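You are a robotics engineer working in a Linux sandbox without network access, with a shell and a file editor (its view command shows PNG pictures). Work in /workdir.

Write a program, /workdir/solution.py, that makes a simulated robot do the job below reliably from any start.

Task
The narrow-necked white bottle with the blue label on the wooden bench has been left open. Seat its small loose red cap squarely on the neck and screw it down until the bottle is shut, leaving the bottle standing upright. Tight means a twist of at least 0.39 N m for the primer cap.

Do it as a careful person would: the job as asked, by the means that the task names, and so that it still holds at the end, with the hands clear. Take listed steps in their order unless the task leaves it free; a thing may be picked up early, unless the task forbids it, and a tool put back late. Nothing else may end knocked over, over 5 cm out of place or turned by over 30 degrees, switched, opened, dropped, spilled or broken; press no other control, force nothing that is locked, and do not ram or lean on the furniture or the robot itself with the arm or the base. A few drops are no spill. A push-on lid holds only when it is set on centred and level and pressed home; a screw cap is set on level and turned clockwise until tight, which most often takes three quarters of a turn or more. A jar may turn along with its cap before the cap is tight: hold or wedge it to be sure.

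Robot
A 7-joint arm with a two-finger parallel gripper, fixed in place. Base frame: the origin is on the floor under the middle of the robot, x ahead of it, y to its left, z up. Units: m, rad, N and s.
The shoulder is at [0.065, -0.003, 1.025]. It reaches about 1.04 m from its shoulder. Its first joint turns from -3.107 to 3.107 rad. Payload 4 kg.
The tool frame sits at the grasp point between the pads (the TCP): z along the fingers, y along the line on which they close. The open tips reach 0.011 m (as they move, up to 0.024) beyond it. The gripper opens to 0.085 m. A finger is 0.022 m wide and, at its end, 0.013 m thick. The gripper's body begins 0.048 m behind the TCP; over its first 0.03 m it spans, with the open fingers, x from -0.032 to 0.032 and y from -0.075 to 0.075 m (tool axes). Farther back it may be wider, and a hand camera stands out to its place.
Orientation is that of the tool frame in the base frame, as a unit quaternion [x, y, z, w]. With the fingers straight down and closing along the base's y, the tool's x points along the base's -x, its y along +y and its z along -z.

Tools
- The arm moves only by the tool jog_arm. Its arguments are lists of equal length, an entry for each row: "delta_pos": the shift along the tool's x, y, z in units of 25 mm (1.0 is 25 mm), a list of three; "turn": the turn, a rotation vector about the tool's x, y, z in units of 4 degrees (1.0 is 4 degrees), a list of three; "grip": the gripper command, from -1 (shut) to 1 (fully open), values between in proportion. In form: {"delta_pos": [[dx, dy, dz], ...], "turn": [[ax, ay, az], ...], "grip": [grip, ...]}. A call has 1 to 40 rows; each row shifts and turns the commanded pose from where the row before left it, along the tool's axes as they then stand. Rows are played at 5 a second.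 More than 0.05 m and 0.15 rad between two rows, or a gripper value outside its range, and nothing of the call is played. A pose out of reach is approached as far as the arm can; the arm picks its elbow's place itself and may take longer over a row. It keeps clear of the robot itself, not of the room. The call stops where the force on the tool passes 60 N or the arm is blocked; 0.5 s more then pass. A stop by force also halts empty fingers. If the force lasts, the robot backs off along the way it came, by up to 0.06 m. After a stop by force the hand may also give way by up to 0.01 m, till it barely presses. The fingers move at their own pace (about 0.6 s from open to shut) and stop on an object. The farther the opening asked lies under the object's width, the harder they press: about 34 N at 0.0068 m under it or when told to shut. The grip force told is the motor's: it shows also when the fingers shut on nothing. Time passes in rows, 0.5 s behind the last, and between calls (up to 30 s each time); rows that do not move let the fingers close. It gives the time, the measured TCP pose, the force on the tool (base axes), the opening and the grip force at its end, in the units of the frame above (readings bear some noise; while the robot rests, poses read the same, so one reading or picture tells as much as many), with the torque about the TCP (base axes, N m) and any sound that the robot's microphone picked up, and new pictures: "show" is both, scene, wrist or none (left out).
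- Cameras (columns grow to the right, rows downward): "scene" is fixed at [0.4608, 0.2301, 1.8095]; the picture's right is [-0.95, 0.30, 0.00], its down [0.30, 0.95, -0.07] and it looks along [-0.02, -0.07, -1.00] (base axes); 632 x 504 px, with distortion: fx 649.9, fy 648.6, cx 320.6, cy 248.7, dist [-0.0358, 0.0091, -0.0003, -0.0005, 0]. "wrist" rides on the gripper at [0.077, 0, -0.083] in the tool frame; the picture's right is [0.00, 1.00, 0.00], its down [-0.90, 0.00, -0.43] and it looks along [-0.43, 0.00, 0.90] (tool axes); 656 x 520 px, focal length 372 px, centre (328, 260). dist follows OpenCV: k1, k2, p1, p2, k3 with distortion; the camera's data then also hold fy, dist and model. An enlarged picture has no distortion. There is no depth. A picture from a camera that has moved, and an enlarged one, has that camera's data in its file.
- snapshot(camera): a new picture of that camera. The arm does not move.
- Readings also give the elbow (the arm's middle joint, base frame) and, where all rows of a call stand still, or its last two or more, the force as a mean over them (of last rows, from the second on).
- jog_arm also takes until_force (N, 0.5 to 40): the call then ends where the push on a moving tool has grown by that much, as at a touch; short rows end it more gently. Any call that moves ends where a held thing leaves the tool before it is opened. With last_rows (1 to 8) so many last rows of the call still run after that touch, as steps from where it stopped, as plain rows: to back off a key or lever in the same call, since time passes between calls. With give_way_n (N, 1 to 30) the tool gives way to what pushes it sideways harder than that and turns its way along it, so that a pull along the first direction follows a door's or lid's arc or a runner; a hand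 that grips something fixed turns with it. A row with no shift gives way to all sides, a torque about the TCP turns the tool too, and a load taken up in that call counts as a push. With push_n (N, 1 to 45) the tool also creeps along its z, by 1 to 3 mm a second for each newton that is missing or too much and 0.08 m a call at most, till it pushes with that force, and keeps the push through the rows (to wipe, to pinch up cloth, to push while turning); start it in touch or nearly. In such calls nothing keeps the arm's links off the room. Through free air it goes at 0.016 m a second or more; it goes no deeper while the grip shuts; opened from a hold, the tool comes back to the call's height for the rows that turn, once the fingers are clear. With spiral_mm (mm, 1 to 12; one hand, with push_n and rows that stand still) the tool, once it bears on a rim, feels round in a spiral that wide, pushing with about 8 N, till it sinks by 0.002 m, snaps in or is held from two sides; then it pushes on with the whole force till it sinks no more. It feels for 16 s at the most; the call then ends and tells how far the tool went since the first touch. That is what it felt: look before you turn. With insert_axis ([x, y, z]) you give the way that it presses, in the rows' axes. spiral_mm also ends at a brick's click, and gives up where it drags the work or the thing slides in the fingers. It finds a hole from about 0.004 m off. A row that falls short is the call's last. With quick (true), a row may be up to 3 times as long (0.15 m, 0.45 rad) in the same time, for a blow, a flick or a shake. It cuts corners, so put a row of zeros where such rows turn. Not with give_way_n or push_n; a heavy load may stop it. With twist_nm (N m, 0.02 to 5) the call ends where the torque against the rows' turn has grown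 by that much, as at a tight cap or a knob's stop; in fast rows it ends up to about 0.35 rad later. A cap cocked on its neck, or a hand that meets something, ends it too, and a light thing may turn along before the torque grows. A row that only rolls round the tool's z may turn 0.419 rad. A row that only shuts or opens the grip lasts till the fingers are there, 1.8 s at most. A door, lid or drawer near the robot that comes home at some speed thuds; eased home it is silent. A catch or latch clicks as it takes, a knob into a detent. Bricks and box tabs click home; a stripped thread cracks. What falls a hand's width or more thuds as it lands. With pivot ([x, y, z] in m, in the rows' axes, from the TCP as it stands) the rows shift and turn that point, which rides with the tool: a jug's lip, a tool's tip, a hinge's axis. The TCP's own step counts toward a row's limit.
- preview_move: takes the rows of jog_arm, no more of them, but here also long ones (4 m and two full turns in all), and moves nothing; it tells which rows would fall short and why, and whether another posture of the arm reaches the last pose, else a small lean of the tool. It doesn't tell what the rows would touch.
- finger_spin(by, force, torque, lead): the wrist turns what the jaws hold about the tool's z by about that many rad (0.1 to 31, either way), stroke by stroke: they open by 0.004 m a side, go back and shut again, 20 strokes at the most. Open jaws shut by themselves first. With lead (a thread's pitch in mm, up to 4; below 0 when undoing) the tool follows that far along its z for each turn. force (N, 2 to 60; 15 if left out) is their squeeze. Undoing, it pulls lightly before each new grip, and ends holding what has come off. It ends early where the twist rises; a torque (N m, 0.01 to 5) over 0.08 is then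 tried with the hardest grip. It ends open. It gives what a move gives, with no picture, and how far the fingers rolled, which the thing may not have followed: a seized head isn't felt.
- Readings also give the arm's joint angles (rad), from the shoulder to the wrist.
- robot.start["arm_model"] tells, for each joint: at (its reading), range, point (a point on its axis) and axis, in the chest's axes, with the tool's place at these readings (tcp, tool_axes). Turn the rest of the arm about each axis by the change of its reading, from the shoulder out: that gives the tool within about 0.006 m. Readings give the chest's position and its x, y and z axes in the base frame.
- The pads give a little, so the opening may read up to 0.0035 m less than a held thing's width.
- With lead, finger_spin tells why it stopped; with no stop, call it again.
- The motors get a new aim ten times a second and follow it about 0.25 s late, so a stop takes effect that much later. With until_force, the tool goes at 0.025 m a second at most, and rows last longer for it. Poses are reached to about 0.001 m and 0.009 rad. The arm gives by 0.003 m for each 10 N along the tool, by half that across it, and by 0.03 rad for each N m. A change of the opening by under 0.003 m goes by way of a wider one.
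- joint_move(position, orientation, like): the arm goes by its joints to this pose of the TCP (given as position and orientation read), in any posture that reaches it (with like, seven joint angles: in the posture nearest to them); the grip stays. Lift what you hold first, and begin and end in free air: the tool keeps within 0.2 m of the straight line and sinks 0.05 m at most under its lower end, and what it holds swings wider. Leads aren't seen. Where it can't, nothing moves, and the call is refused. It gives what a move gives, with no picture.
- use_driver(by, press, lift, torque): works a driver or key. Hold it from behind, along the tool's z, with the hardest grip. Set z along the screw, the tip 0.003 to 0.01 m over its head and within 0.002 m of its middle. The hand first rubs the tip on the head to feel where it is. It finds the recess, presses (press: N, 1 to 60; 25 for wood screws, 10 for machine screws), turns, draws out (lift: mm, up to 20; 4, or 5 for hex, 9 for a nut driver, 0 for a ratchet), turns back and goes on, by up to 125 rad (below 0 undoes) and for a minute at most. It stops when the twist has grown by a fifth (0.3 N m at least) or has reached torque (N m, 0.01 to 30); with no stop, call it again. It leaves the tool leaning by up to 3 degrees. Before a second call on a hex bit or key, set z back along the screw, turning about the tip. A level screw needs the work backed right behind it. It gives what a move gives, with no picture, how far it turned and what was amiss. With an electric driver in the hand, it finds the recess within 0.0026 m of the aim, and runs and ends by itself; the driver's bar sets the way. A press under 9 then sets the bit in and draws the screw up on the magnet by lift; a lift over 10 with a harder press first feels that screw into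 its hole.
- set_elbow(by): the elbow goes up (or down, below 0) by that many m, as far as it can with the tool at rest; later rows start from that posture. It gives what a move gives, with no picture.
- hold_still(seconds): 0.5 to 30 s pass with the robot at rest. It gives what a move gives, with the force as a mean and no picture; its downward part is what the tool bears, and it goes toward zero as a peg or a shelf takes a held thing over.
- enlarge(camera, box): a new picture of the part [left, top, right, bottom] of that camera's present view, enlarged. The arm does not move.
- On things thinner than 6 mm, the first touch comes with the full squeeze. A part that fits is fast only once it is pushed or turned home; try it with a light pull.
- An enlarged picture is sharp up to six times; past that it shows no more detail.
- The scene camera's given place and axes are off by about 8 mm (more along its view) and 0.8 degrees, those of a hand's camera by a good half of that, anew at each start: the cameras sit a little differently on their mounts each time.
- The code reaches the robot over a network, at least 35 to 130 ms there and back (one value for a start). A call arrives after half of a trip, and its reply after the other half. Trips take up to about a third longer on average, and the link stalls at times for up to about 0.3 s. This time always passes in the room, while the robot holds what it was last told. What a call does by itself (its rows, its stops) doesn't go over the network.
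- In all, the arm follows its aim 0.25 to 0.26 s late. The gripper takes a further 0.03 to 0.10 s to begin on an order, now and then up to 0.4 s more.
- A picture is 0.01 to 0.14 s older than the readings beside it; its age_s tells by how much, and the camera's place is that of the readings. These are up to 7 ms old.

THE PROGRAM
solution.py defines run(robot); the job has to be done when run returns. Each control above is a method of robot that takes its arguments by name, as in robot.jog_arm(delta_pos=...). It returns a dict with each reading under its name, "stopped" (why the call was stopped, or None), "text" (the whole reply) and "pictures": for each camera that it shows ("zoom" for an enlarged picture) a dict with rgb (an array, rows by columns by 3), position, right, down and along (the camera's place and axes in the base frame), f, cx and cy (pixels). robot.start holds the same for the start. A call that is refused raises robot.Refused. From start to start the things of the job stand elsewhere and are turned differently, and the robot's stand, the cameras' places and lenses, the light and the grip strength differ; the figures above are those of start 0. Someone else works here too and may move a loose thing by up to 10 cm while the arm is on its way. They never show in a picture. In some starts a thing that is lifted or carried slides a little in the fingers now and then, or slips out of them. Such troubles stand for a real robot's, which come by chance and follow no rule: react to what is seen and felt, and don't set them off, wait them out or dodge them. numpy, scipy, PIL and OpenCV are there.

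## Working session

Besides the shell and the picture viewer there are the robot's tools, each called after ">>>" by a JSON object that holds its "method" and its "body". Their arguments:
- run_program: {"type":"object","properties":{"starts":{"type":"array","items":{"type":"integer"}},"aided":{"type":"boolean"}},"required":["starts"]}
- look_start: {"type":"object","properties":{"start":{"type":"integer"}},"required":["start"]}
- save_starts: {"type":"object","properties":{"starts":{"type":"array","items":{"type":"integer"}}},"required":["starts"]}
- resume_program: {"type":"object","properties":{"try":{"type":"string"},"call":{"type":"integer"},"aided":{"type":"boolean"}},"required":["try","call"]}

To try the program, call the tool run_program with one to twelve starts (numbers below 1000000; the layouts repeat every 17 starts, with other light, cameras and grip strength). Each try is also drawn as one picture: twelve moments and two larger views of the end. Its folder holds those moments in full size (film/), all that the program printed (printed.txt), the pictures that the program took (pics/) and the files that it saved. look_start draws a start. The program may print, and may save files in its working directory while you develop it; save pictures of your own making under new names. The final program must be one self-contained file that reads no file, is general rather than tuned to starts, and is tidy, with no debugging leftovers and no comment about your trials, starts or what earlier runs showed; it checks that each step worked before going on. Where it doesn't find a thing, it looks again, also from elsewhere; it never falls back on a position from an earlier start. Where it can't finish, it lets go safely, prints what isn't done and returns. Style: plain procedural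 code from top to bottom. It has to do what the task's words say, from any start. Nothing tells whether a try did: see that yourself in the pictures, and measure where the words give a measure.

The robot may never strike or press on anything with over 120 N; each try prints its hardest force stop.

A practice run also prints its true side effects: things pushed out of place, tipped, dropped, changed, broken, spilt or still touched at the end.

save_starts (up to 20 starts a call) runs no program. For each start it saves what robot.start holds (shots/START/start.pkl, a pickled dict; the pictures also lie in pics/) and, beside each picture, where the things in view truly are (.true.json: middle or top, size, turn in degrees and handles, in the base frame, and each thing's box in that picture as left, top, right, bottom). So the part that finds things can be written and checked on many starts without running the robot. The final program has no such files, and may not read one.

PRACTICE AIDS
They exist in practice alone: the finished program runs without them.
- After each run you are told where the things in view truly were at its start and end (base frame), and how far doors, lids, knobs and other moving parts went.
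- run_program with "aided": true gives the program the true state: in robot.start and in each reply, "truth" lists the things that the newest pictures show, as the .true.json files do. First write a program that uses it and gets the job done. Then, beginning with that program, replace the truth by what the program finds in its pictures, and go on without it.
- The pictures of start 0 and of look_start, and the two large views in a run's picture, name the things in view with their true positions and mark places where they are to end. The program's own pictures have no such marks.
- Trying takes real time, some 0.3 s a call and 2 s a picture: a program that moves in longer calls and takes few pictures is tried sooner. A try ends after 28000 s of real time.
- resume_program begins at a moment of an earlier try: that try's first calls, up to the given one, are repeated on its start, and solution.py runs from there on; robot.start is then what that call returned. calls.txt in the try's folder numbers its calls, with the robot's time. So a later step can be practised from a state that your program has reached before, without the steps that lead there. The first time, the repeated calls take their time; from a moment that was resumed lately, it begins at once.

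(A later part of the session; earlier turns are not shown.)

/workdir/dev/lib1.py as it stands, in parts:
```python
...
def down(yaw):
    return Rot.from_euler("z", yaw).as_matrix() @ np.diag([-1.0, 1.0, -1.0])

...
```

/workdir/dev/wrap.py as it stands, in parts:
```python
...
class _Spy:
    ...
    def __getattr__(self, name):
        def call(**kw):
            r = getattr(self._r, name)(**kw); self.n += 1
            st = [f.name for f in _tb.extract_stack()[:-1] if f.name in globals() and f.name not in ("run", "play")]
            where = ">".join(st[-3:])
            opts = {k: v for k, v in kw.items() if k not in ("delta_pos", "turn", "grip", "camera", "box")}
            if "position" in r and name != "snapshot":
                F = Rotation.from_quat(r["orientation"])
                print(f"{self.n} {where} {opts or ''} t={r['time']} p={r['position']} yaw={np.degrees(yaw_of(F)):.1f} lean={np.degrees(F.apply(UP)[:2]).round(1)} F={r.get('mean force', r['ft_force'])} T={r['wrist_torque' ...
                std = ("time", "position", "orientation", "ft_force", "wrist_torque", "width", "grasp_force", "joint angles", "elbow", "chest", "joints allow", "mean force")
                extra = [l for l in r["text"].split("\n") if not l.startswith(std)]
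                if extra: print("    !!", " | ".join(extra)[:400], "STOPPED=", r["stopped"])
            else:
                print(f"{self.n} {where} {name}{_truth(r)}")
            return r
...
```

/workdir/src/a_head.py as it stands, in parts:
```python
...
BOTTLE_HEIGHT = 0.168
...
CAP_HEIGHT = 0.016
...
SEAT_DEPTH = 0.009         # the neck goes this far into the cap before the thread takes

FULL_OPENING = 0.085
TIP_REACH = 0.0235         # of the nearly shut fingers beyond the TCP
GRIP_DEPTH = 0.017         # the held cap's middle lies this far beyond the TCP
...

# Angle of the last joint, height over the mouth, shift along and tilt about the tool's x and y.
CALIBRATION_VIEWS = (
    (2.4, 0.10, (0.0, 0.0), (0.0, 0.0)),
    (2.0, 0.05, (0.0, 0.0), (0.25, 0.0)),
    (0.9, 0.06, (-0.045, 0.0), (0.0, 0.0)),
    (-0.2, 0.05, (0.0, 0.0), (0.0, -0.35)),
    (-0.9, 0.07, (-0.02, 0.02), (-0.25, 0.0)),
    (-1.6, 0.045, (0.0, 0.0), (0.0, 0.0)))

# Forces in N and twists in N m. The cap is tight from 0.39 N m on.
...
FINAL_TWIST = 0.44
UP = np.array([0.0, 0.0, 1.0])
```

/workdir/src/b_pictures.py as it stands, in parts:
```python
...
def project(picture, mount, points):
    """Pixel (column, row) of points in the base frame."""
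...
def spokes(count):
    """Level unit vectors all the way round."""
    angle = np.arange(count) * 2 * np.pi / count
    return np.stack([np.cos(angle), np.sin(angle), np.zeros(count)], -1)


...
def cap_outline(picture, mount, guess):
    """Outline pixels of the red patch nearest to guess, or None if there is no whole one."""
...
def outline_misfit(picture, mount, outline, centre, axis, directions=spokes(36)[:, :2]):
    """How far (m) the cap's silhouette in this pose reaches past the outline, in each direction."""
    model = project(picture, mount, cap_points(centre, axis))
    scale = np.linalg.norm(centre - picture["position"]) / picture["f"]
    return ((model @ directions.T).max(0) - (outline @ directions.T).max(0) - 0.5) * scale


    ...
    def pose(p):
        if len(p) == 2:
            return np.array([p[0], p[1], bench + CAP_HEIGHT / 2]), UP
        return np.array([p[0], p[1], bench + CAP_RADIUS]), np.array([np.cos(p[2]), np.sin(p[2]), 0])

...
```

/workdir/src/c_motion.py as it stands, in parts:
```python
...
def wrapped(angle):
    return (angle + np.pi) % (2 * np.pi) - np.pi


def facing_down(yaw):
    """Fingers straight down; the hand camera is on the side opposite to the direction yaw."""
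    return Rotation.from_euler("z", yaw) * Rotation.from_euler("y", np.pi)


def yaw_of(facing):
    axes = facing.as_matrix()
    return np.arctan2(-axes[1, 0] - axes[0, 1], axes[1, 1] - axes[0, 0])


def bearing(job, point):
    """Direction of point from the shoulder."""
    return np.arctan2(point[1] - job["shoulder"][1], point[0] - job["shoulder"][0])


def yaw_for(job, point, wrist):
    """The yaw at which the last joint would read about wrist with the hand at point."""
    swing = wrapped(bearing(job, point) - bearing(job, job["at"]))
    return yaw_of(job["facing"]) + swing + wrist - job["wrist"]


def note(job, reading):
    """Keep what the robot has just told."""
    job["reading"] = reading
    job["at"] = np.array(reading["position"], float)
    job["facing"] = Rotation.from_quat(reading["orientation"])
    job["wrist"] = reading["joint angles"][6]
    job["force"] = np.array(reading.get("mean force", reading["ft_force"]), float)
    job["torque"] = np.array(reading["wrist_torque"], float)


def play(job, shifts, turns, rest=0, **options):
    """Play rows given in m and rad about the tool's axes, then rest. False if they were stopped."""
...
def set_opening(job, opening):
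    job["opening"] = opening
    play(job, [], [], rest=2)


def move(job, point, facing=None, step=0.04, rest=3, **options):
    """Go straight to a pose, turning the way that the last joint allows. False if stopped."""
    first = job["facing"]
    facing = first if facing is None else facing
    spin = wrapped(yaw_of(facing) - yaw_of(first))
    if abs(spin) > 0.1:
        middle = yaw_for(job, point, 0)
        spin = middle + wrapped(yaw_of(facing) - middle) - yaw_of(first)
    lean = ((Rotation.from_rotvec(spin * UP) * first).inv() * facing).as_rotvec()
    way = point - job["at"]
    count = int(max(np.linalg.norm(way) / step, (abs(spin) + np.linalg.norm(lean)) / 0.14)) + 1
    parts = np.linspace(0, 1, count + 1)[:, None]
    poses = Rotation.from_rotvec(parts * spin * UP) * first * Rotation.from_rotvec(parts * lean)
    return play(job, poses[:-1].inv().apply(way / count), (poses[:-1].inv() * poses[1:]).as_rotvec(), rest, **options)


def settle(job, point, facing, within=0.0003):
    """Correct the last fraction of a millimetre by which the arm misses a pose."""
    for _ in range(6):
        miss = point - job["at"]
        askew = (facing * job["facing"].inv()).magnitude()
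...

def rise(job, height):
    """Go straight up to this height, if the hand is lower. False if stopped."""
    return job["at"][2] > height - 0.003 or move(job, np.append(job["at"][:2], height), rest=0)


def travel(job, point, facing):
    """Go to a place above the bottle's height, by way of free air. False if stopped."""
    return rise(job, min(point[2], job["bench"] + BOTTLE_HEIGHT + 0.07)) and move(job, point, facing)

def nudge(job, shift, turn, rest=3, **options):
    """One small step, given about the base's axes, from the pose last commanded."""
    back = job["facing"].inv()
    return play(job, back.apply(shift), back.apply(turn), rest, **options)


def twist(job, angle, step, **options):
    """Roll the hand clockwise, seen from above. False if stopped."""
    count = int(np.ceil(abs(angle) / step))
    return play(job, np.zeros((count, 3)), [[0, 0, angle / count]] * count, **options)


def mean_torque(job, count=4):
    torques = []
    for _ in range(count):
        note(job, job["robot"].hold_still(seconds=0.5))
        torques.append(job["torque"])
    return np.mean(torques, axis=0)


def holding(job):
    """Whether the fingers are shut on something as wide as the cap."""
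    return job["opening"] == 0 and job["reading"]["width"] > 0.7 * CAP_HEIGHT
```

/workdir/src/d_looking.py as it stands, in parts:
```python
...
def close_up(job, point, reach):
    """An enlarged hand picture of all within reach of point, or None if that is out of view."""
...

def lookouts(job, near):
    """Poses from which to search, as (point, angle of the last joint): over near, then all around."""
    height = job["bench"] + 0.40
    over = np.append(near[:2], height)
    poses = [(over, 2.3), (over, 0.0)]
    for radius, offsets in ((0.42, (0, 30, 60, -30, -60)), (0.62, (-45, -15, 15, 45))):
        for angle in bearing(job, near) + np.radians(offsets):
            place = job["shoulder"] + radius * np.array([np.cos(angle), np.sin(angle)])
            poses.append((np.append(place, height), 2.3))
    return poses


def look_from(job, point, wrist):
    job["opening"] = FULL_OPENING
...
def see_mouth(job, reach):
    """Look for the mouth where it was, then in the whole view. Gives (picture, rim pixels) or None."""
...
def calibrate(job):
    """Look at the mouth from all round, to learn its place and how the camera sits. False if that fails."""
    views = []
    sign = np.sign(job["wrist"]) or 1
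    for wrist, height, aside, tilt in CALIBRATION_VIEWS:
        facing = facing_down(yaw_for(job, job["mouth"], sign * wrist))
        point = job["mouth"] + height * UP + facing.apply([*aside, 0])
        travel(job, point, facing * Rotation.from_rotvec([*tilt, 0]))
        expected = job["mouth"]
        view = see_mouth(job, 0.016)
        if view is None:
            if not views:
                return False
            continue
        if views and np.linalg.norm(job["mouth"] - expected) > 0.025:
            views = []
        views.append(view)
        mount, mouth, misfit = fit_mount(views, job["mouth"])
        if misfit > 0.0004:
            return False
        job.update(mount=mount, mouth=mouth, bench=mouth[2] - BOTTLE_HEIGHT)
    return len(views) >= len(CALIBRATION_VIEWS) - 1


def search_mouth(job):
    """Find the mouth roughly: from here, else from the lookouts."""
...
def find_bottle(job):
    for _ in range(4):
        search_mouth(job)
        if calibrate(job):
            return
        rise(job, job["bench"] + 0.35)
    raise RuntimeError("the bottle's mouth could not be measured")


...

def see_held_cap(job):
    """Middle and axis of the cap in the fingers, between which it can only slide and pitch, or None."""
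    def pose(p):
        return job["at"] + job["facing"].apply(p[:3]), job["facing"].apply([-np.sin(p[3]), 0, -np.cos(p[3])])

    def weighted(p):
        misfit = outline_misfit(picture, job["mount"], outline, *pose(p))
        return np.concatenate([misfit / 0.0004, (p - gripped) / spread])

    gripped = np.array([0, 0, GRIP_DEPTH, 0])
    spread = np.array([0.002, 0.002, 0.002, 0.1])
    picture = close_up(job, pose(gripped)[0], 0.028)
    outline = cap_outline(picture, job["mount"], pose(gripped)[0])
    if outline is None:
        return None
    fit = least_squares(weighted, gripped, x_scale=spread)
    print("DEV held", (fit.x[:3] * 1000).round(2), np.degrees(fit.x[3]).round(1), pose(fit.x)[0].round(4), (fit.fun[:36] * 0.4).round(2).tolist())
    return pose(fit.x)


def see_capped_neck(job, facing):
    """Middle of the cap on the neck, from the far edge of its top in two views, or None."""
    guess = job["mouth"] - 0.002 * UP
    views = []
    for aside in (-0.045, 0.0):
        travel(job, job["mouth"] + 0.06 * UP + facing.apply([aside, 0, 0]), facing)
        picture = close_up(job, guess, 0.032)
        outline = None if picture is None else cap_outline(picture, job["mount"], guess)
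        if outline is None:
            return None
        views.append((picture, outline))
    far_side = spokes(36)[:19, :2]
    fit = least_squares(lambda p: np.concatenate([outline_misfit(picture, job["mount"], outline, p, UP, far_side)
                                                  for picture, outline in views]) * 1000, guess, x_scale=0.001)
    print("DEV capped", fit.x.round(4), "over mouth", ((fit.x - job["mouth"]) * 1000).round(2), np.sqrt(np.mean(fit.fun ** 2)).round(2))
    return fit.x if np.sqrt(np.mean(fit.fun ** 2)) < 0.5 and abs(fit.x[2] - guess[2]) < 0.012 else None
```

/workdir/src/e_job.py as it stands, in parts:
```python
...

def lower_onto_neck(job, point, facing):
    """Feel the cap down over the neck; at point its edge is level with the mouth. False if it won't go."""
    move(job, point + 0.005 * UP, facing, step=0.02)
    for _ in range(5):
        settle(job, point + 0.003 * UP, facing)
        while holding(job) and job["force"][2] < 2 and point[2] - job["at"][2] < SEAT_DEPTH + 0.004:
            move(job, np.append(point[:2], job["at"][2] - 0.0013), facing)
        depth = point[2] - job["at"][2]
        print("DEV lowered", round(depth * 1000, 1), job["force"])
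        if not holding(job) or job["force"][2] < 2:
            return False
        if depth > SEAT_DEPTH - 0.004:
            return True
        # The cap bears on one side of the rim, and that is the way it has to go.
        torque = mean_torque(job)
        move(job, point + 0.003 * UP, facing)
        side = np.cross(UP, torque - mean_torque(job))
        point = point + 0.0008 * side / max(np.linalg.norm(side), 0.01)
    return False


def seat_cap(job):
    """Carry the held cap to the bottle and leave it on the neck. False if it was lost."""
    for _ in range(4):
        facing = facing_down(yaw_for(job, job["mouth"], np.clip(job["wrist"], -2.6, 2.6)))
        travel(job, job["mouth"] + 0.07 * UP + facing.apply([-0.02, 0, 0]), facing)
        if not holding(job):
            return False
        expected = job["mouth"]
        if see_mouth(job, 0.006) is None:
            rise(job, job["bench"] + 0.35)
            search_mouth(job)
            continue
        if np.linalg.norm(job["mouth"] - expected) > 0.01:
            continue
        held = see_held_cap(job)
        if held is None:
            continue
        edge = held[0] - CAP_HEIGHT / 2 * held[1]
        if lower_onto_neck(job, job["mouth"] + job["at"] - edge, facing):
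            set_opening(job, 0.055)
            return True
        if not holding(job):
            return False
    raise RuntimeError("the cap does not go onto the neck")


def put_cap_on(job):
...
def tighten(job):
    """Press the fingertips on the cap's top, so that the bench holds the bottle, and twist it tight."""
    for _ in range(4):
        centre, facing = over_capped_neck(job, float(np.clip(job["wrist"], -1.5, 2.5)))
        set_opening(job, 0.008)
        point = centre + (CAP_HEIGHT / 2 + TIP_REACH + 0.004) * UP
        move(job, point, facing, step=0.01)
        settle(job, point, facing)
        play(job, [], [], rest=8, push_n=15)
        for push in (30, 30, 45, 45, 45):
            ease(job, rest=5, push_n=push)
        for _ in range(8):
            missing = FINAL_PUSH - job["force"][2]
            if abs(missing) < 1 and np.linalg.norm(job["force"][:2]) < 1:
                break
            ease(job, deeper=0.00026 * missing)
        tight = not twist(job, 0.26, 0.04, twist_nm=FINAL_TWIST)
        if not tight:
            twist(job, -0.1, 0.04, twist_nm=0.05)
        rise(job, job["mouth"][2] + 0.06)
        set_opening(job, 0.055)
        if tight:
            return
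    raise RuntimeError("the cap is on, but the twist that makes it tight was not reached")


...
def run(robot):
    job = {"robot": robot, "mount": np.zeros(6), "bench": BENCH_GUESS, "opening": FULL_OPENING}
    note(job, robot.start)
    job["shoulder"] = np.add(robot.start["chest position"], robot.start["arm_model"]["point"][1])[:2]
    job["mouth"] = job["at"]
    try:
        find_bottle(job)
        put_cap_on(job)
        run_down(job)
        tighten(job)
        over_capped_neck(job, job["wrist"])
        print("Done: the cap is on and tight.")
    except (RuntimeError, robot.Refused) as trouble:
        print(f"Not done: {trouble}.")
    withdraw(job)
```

```bash
cd /workdir && python3 - <<'EOF'
import re
def sub(path, name, new):
    """replace top-level function `name` by text new"""
    s=open(path).read()
    m=re.search(r'^def '+name+r'\(.*?(?=^\n\n(?:def |# ---)|\Z)', s, re.S|re.M)
    assert m, name
    s=s[:m.start()]+new.strip('\n')+'\n'+s[m.end():]
    open(path,'w').write(s)
open('dev/edit.py','w').write('''import re
def sub(path, name, new):
    s=open(path).read()
    m=re.search(r'^def '+name+r'\\(.*?(?=^\\n\\n(?:def |# ---)|\\Z)', s, re.S|re.M)
    assert m, name
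    s=s[:m.start()]+new.strip('\\n')+'\\n'+s[m.end():]
    open(path,'w').write(s)
def rep(path, a, b):
    s=open(path).read(); assert s.count(a)==1, (s.count(a), a); open(path,'w').write(s.replace(a,b))
A,B,C,D,E=['/workdir/src/'+n for n in ('a_head.py','b_pictures.py','c_motion.py','d_looking.py','e_job.py')]
''')
EOF
python3 - <<'EOF'
exec(open('/workdir/dev/edit.py').read())
rep(A,'''FULL_OPENING = 0.085
''','''HAND_LENGTH = 0.3095       # from the wrist's joint to the TCP
EASY_REACH = 0.700         # from the shoulder to the wrist's joint
FULL_REACH = 0.733
FULL_OPENING = 0.085
CLEAR_OPENING = 0.055      # passes the cap on both sides
''')
sub(C,'yaw_of','''
def yaw_of(facing):
    axes = facing.as_matrix()
    return np.arctan2(-axes[1, 0] - axes[0, 1], axes[1, 1] - axes[0, 0])


def lean_of(facing):
    """Rotation vector, about the base's axes, by which the hand leans from straight down."""
    return (facing * facing_down(yaw_of(facing)).inv()).as_rotvec()


def stretch(job, point, facing):
    """How far the arm has to stretch for this pose."""
    return np.linalg.norm(point - facing.apply([0, 0, HAND_LENGTH]) - job["shoulder"])


def within_reach(job, target, facing, ahead=np.zeros(3)):
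    """A pose with target at ahead in the tool's axes: facing, leaned outward as far as the arm needs."""
    outward = bearing(job, target)
    for lean in np.radians(np.arange(45)):
        leaned = Rotation.from_rotvec(lean * np.array([np.sin(outward), -np.cos(outward), 0])) * facing
        point = target - leaned.apply(ahead)
        if stretch(job, point, leaned) < EASY_REACH:
            break
    return point, leaned
''')
sub(C,'move','''
def move(job, point, facing=None, step=0.04, rest=3, **options):
    """Go straight to a pose, turning the way that the last joint allows. False if stopped."""
    facing = job["facing"] if facing is None else facing
    yaw, lean = yaw_of(job["facing"]), lean_of(job["facing"])
    spin, swing, way = wrapped(yaw_of(facing) - yaw), lean_of(facing) - lean, point - job["at"]
    if abs(spin) > 0.1:
        middle = yaw_for(job, point, 0)
        spin = middle + wrapped(yaw_of(facing) - middle) - yaw
    count = int(max(np.linalg.norm(way) / step, (abs(spin) + np.linalg.norm(swing)) / 0.14)) + 1
    parts = np.linspace(0, 1, count + 1)[:, None]
    poses = Rotation.from_rotvec(lean + parts * swing) * Rotation.from_rotvec(parts * spin * UP) * facing_down(yaw)
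    return play(job, poses[:-1].inv().apply(way / count), (poses[:-1].inv() * poses[1:]).as_rotvec(), rest, **options)


def nudge(job, shift, turn=np.zeros(3), rest=3, **options):
    """One small step, given about the base's axes, from the pose last commanded."""
    back = job["facing"].inv()
    return play(job, back.apply(shift), back.apply(turn), rest, **options)
''')
s=open(C).read()
i=s.rindex('def nudge'); j=s.index('def twist'); s=s[:i]+s[j:]; open(C,'w').write(s)
sub(C,'settle','''
def settle(job, point, facing):
    """Correct the millimetre by which the arm misses a pose. Its joints stick, hence the falling gain."""
    for gain in (1.0, 0.6, 0.5, 0.4, 0.4, 0.3):
        miss = point - job["at"]
        askew = (facing * job["facing"].inv()).as_rotvec() * 1.0
        askew *= np.linalg.norm(askew) > 0.01
        if np.linalg.norm(miss[:2]) < 0.0004 and abs(miss[2]) < 0.001 and not askew.any():
            break
        if max(np.linalg.norm(miss) / 0.01, np.linalg.norm(askew) / 0.1) > 1:
            break
        nudge(job, gain * miss, gain * askew, rest=2)
''')
rep(C,".as_rotvec() * 1.0",".as_rotvec()")
sub(C,'rise','''
def rise(job, height):
    """Go straight up to this height, if the hand is lower. False if stopped."""
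    if job["at"][2] > height - 0.003:
        return True
    return move(job, *within_reach(job, np.append(job["at"][:2], height), job["facing"]), rest=1)
''')
sub(C,'travel','''
def travel(job, target, facing, ahead=np.zeros(3)):
    """Go, by way of free air, to a pose above the bottle's height; see within_reach. False if stopped."""
    point, facing = within_reach(job, target, facing, ahead)
    return rise(job, min(point[2], job["bench"] + BOTTLE_HEIGHT + 0.07)) and move(job, point, facing)
''')
sub(D,'lookouts','''
def lookouts(job, near):
    """Poses from which to search, as (point, angle of the last joint): over near, then all around."""
    height = job["bench"] + LOOKOUT_HEIGHT
    side = np.copysign(1, job["wrist"])
    first = np.clip(job["wrist"], -2.4, 2.4)
    poses = [(np.append(near[:2], height), wrist) for wrist in (first, first - 2.6 * side)]
    for radius, offsets in ((0.42, (0, 30, 60, -30, -60)), (0.62, (-45, -15, 15, 45))):
        for angle in bearing(job, near) + np.radians(offsets):
            place = job["shoulder"][:2] + radius * np.array([np.cos(angle), np.sin(angle)])
            poses.append((np.append(place, height), 2.4 * side))
    return poses
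''')
rep(A,'''CLEAR_OPENING =''','''LOOKOUT_HEIGHT = 0.34      # of the TCP over the bench, for searching
CLEAR_OPENING =''')
rep(A,'''# Angle of the last joint, height over the mouth, shift along and tilt about the tool's x and y.
CALIBRATION_VIEWS = (
    (2.4, 0.10, (0.0, 0.0), (0.0, 0.0)),
    (2.0, 0.05, (0.0, 0.0), (0.25, 0.0)),
    (0.9, 0.06, (-0.045, 0.0), (0.0, 0.0)),
    (-0.2, 0.05, (0.0, 0.0), (0.0, -0.35)),
    (-0.9, 0.07, (-0.02, 0.02), (-0.25, 0.0)),
    (-1.6, 0.045, (0.0, 0.0), (0.0, 0.0)))
''','''# Angle of the last joint, the mouth's place in the tool's axes, and the hand's tilt about them.
CALIBRATION_VIEWS = (
    (2.4, (0.0, 0.0, 0.10), (0.0, 0.0, 0.0)),
    (2.0, (0.0, 0.0, 0.05), (0.3, 0.0, 0.0)),
    (0.9, (0.045, 0.0, 0.06), (0.0, 0.0, 0.0)),
    (-0.2, (0.0, 0.0, 0.05), (0.0, -0.35, 0.0)),
    (-0.9, (0.02, -0.02, 0.07), (-0.3, 0.0, 0.0)),
    (-1.6, (0.0, 0.0, 0.045), (0.0, 0.1, 0.0)))
''')
rep(D,'''    sign = np.sign(job["wrist"]) or 1
    for wrist, height, aside, tilt in CALIBRATION_VIEWS:
        facing = facing_down(yaw_for(job, job["mouth"], sign * wrist))
        point = job["mouth"] + height * UP + facing.apply([*aside, 0])
        travel(job, point, facing * Rotation.from_rotvec([*tilt, 0]))
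''','''    side = np.copysign(1, job["wrist"])
    for wrist, ahead, tilt in CALIBRATION_VIEWS:
        facing = facing_down(yaw_for(job, job["mouth"], side * wrist)) * Rotation.from_rotvec(tilt)
        travel(job, job["mouth"], facing, ahead)
''')
sub(D,'see_held_cap','''
def see_held_cap(job):
    """Middle and pitch of the cap in the tool's axes, or None. The pads mirror its red, so only
    the two arcs of its outline between them count."""
    def misfit(p):
        axis = job["facing"].apply([-np.sin(p[3]), 0, -np.cos(p[3])])
        return outline_misfit(picture, job["mount"], arcs, job["at"] + job["facing"].apply(p[:3]), axis, directions)

    gripped = np.array([0, 0, GRIP_DEPTH, 0])
    spread = np.array([0.005, 0.002, 0.005, 0.3])
    guess = job["at"] + job["facing"].apply(gripped[:3])
    picture = close_up(job, guess, 0.03)
    outline = cap_outline(picture, job["mount"], guess)
    if outline is None:
        return None
    middle, edge = project(picture, job["mount"], [guess, guess + job["facing"].apply([0, 0.0127, 0])])[:, 0]
    arcs = outline[np.abs(outline[:, 0] - middle) < abs(edge - middle)]
    directions = spokes(72)[np.abs(spokes(72)[:, 1]) > 0.75, :2]
    p = least_squares(lambda p: np.concatenate([misfit(p) / 0.0002, (p - gripped) / spread]),
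                      gripped, x_scale=spread).x
    print("DEV held", (p[:3] * 1000).round(2), np.degrees(p[3]).round(1), (job["at"] + job["facing"].apply(p[:3])).round(4), np.sqrt(np.mean(misfit(p) ** 2)).round(5))
    return (p[:3], p[3]) if np.sqrt(np.mean(misfit(p) ** 2)) < 0.00025 else None
''')
rep(D,'''    for aside in (-0.045, 0.0):
        travel(job, job["mouth"] + 0.06 * UP + facing.apply([aside, 0, 0]), facing)
''','''    for aside in (0.045, 0.0):
        travel(job, job["mouth"], facing, [aside, 0, 0.06])
''')
rep(D,'''        rise(job, job["bench"] + 0.35)
''','''        rise(job, job["bench"] + LOOKOUT_HEIGHT)
''')
s=open(E).read()
s=s.replace('job["bench"] + 0.35','job["bench"] + LOOKOUT_HEIGHT').replace('0.055)','CLEAR_OPENING)').replace('= 0.055','= CLEAR_OPENING')
s=s.replace('robot.start["arm_model"]["point"][1])[:2]','robot.start["arm_model"]["point"][1])')
open(E,'w').write(s)
sub(E,'lower_onto_neck','''
def lower_onto_neck(job, point, facing):
    """Feel the cap down over the neck; at point its edge is level with the mouth. False if it won't go."""
    if not move(job, point + 0.008 * UP, facing, step=0.004, until_force=3):
        return False
    settle(job, point + 0.006 * UP, facing)
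    for _ in range(5):
        for _ in range(18):
            if not holding(job) or job["force"][2] > 1.5 or point[2] - job["at"][2] > SEAT_DEPTH + 0.004:
                break
            nudge(job, np.append(0.4 * (point - job["at"])[:2], -0.0013))
        depth = point[2] - job["at"][2]
        print("DEV lowered", round(depth * 1000, 1), job["force"], point.round(4))
        if not holding(job) or job["force"][2] <= 1.5 or depth < -0.003:
            return False
        if depth > SEAT_DEPTH - 0.004:
            return True
        # The cap bears on one side of the rim, and that is the way it has to go.
        torque = mean_torque(job)
        nudge(job, 0.005 * UP)
        side = np.cross(UP, torque - mean_torque(job))
        point = point + 0.0006 * side / max(np.linalg.norm(side), 0.02)
        settle(job, point + 0.003 * UP, facing)
    return False


def seating_pose(job, middle, pitch):
    """The pose that holds the cap level with its edge at the mouth, with the least roll of the wrist."""
    pitched = Rotation.from_rotvec([0, pitch, 0])
    edge = middle + pitched.apply([0, 0, CAP_HEIGHT / 2])
    level = pitched.inv() if abs(pitch) > 0.03 else Rotation.identity()
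    for wrist in sorted(np.append(np.linspace(-2.6, 2.6, 27), job["wrist"]), key=lambda w: abs(w - job["wrist"])):
        facing = facing_down(yaw_for(job, job["mouth"], wrist)) * level
        point = job["mouth"] - facing.apply(edge)
        if stretch(job, point, facing) < FULL_REACH:
            return point, facing
    raise RuntimeError("the bottle stands too far away")
''')
sub(E,'seat_cap','''
def seat_cap(job):
    """Carry the held cap to the bottle and leave it on the neck. False if it was lost."""
    wrist = np.clip(job["wrist"], -2.6, 2.6)
    for _ in range(6):
        travel(job, job["mouth"], facing_down(yaw_for(job, job["mouth"], wrist)), [0.02, 0, 0.07])
        if not holding(job):
            return False
        expected = job["mouth"]
        if see_mouth(job, 0.006) is None:
            rise(job, job["bench"] + LOOKOUT_HEIGHT)
            search_mouth(job)
            continue
        if np.linalg.norm(job["mouth"] - expected) > 0.01:
            continue
        held = see_held_cap(job)
        if held is None:
            wrist -= np.copysign(0.6, wrist)
            continue
        if lower_onto_neck(job, *seating_pose(job, *held)):
            set_opening(job, CLEAR_OPENING)
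            return True
        if not holding(job):
            return False
    raise RuntimeError("the cap does not go onto the neck")
''')
rep(E,'''        tight = not twist(job, 0.26, 0.04, twist_nm=FINAL_TWIST)
        if not tight:
            twist(job, -0.1, 0.04, twist_nm=0.05)
''','''        if twist(job, 0.26, 0.04, twist_nm=FINAL_TWIST):
            twist(job, 0.1, 0.04, twist_nm=0.05)
            tight = False
        else:
            tight = "torque" in job["reading"]["stopped"]
''')
s=open('/workdir/dev/wrap.py').read()
s=s.replace("j7={r['joint angles'][6]}","J={np.round(r['joint angles'],2).tolist()}")
open('/workdir/dev/wrap.py','w').write(s)
EOF
grep -n "pitch\|np.sin(p\[3\])" src/*.py | head; python3 -c "
from scipy.spatial.transform import Rotation as R
print(R.from_rotvec([0,0.3,0]).apply([0,0,-1]))"; ./build.sh dev
```

```text
src/d_looking.py:133:    """Middle and pitch of the cap in the tool's axes, or None. The pads mirror its red, so only
src/d_looking.py:136:        axis = job["facing"].apply([-np.sin(p[3]), 0, -np.cos(p[3])])
src/e_job.py:94:def seating_pose(job, middle, pitch):
src/e_job.py:96:    pitched = Rotation.from_rotvec([0, pitch, 0])
src/e_job.py:97:    edge = middle + pitched.apply([0, 0, CAP_HEIGHT / 2])
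src/e_job.py:98:    level = pitched.inv() if abs(pitch) > 0.03 else Rotation.identity()
[-0.29552021  0.         -0.95533649]
850 solution.py
```

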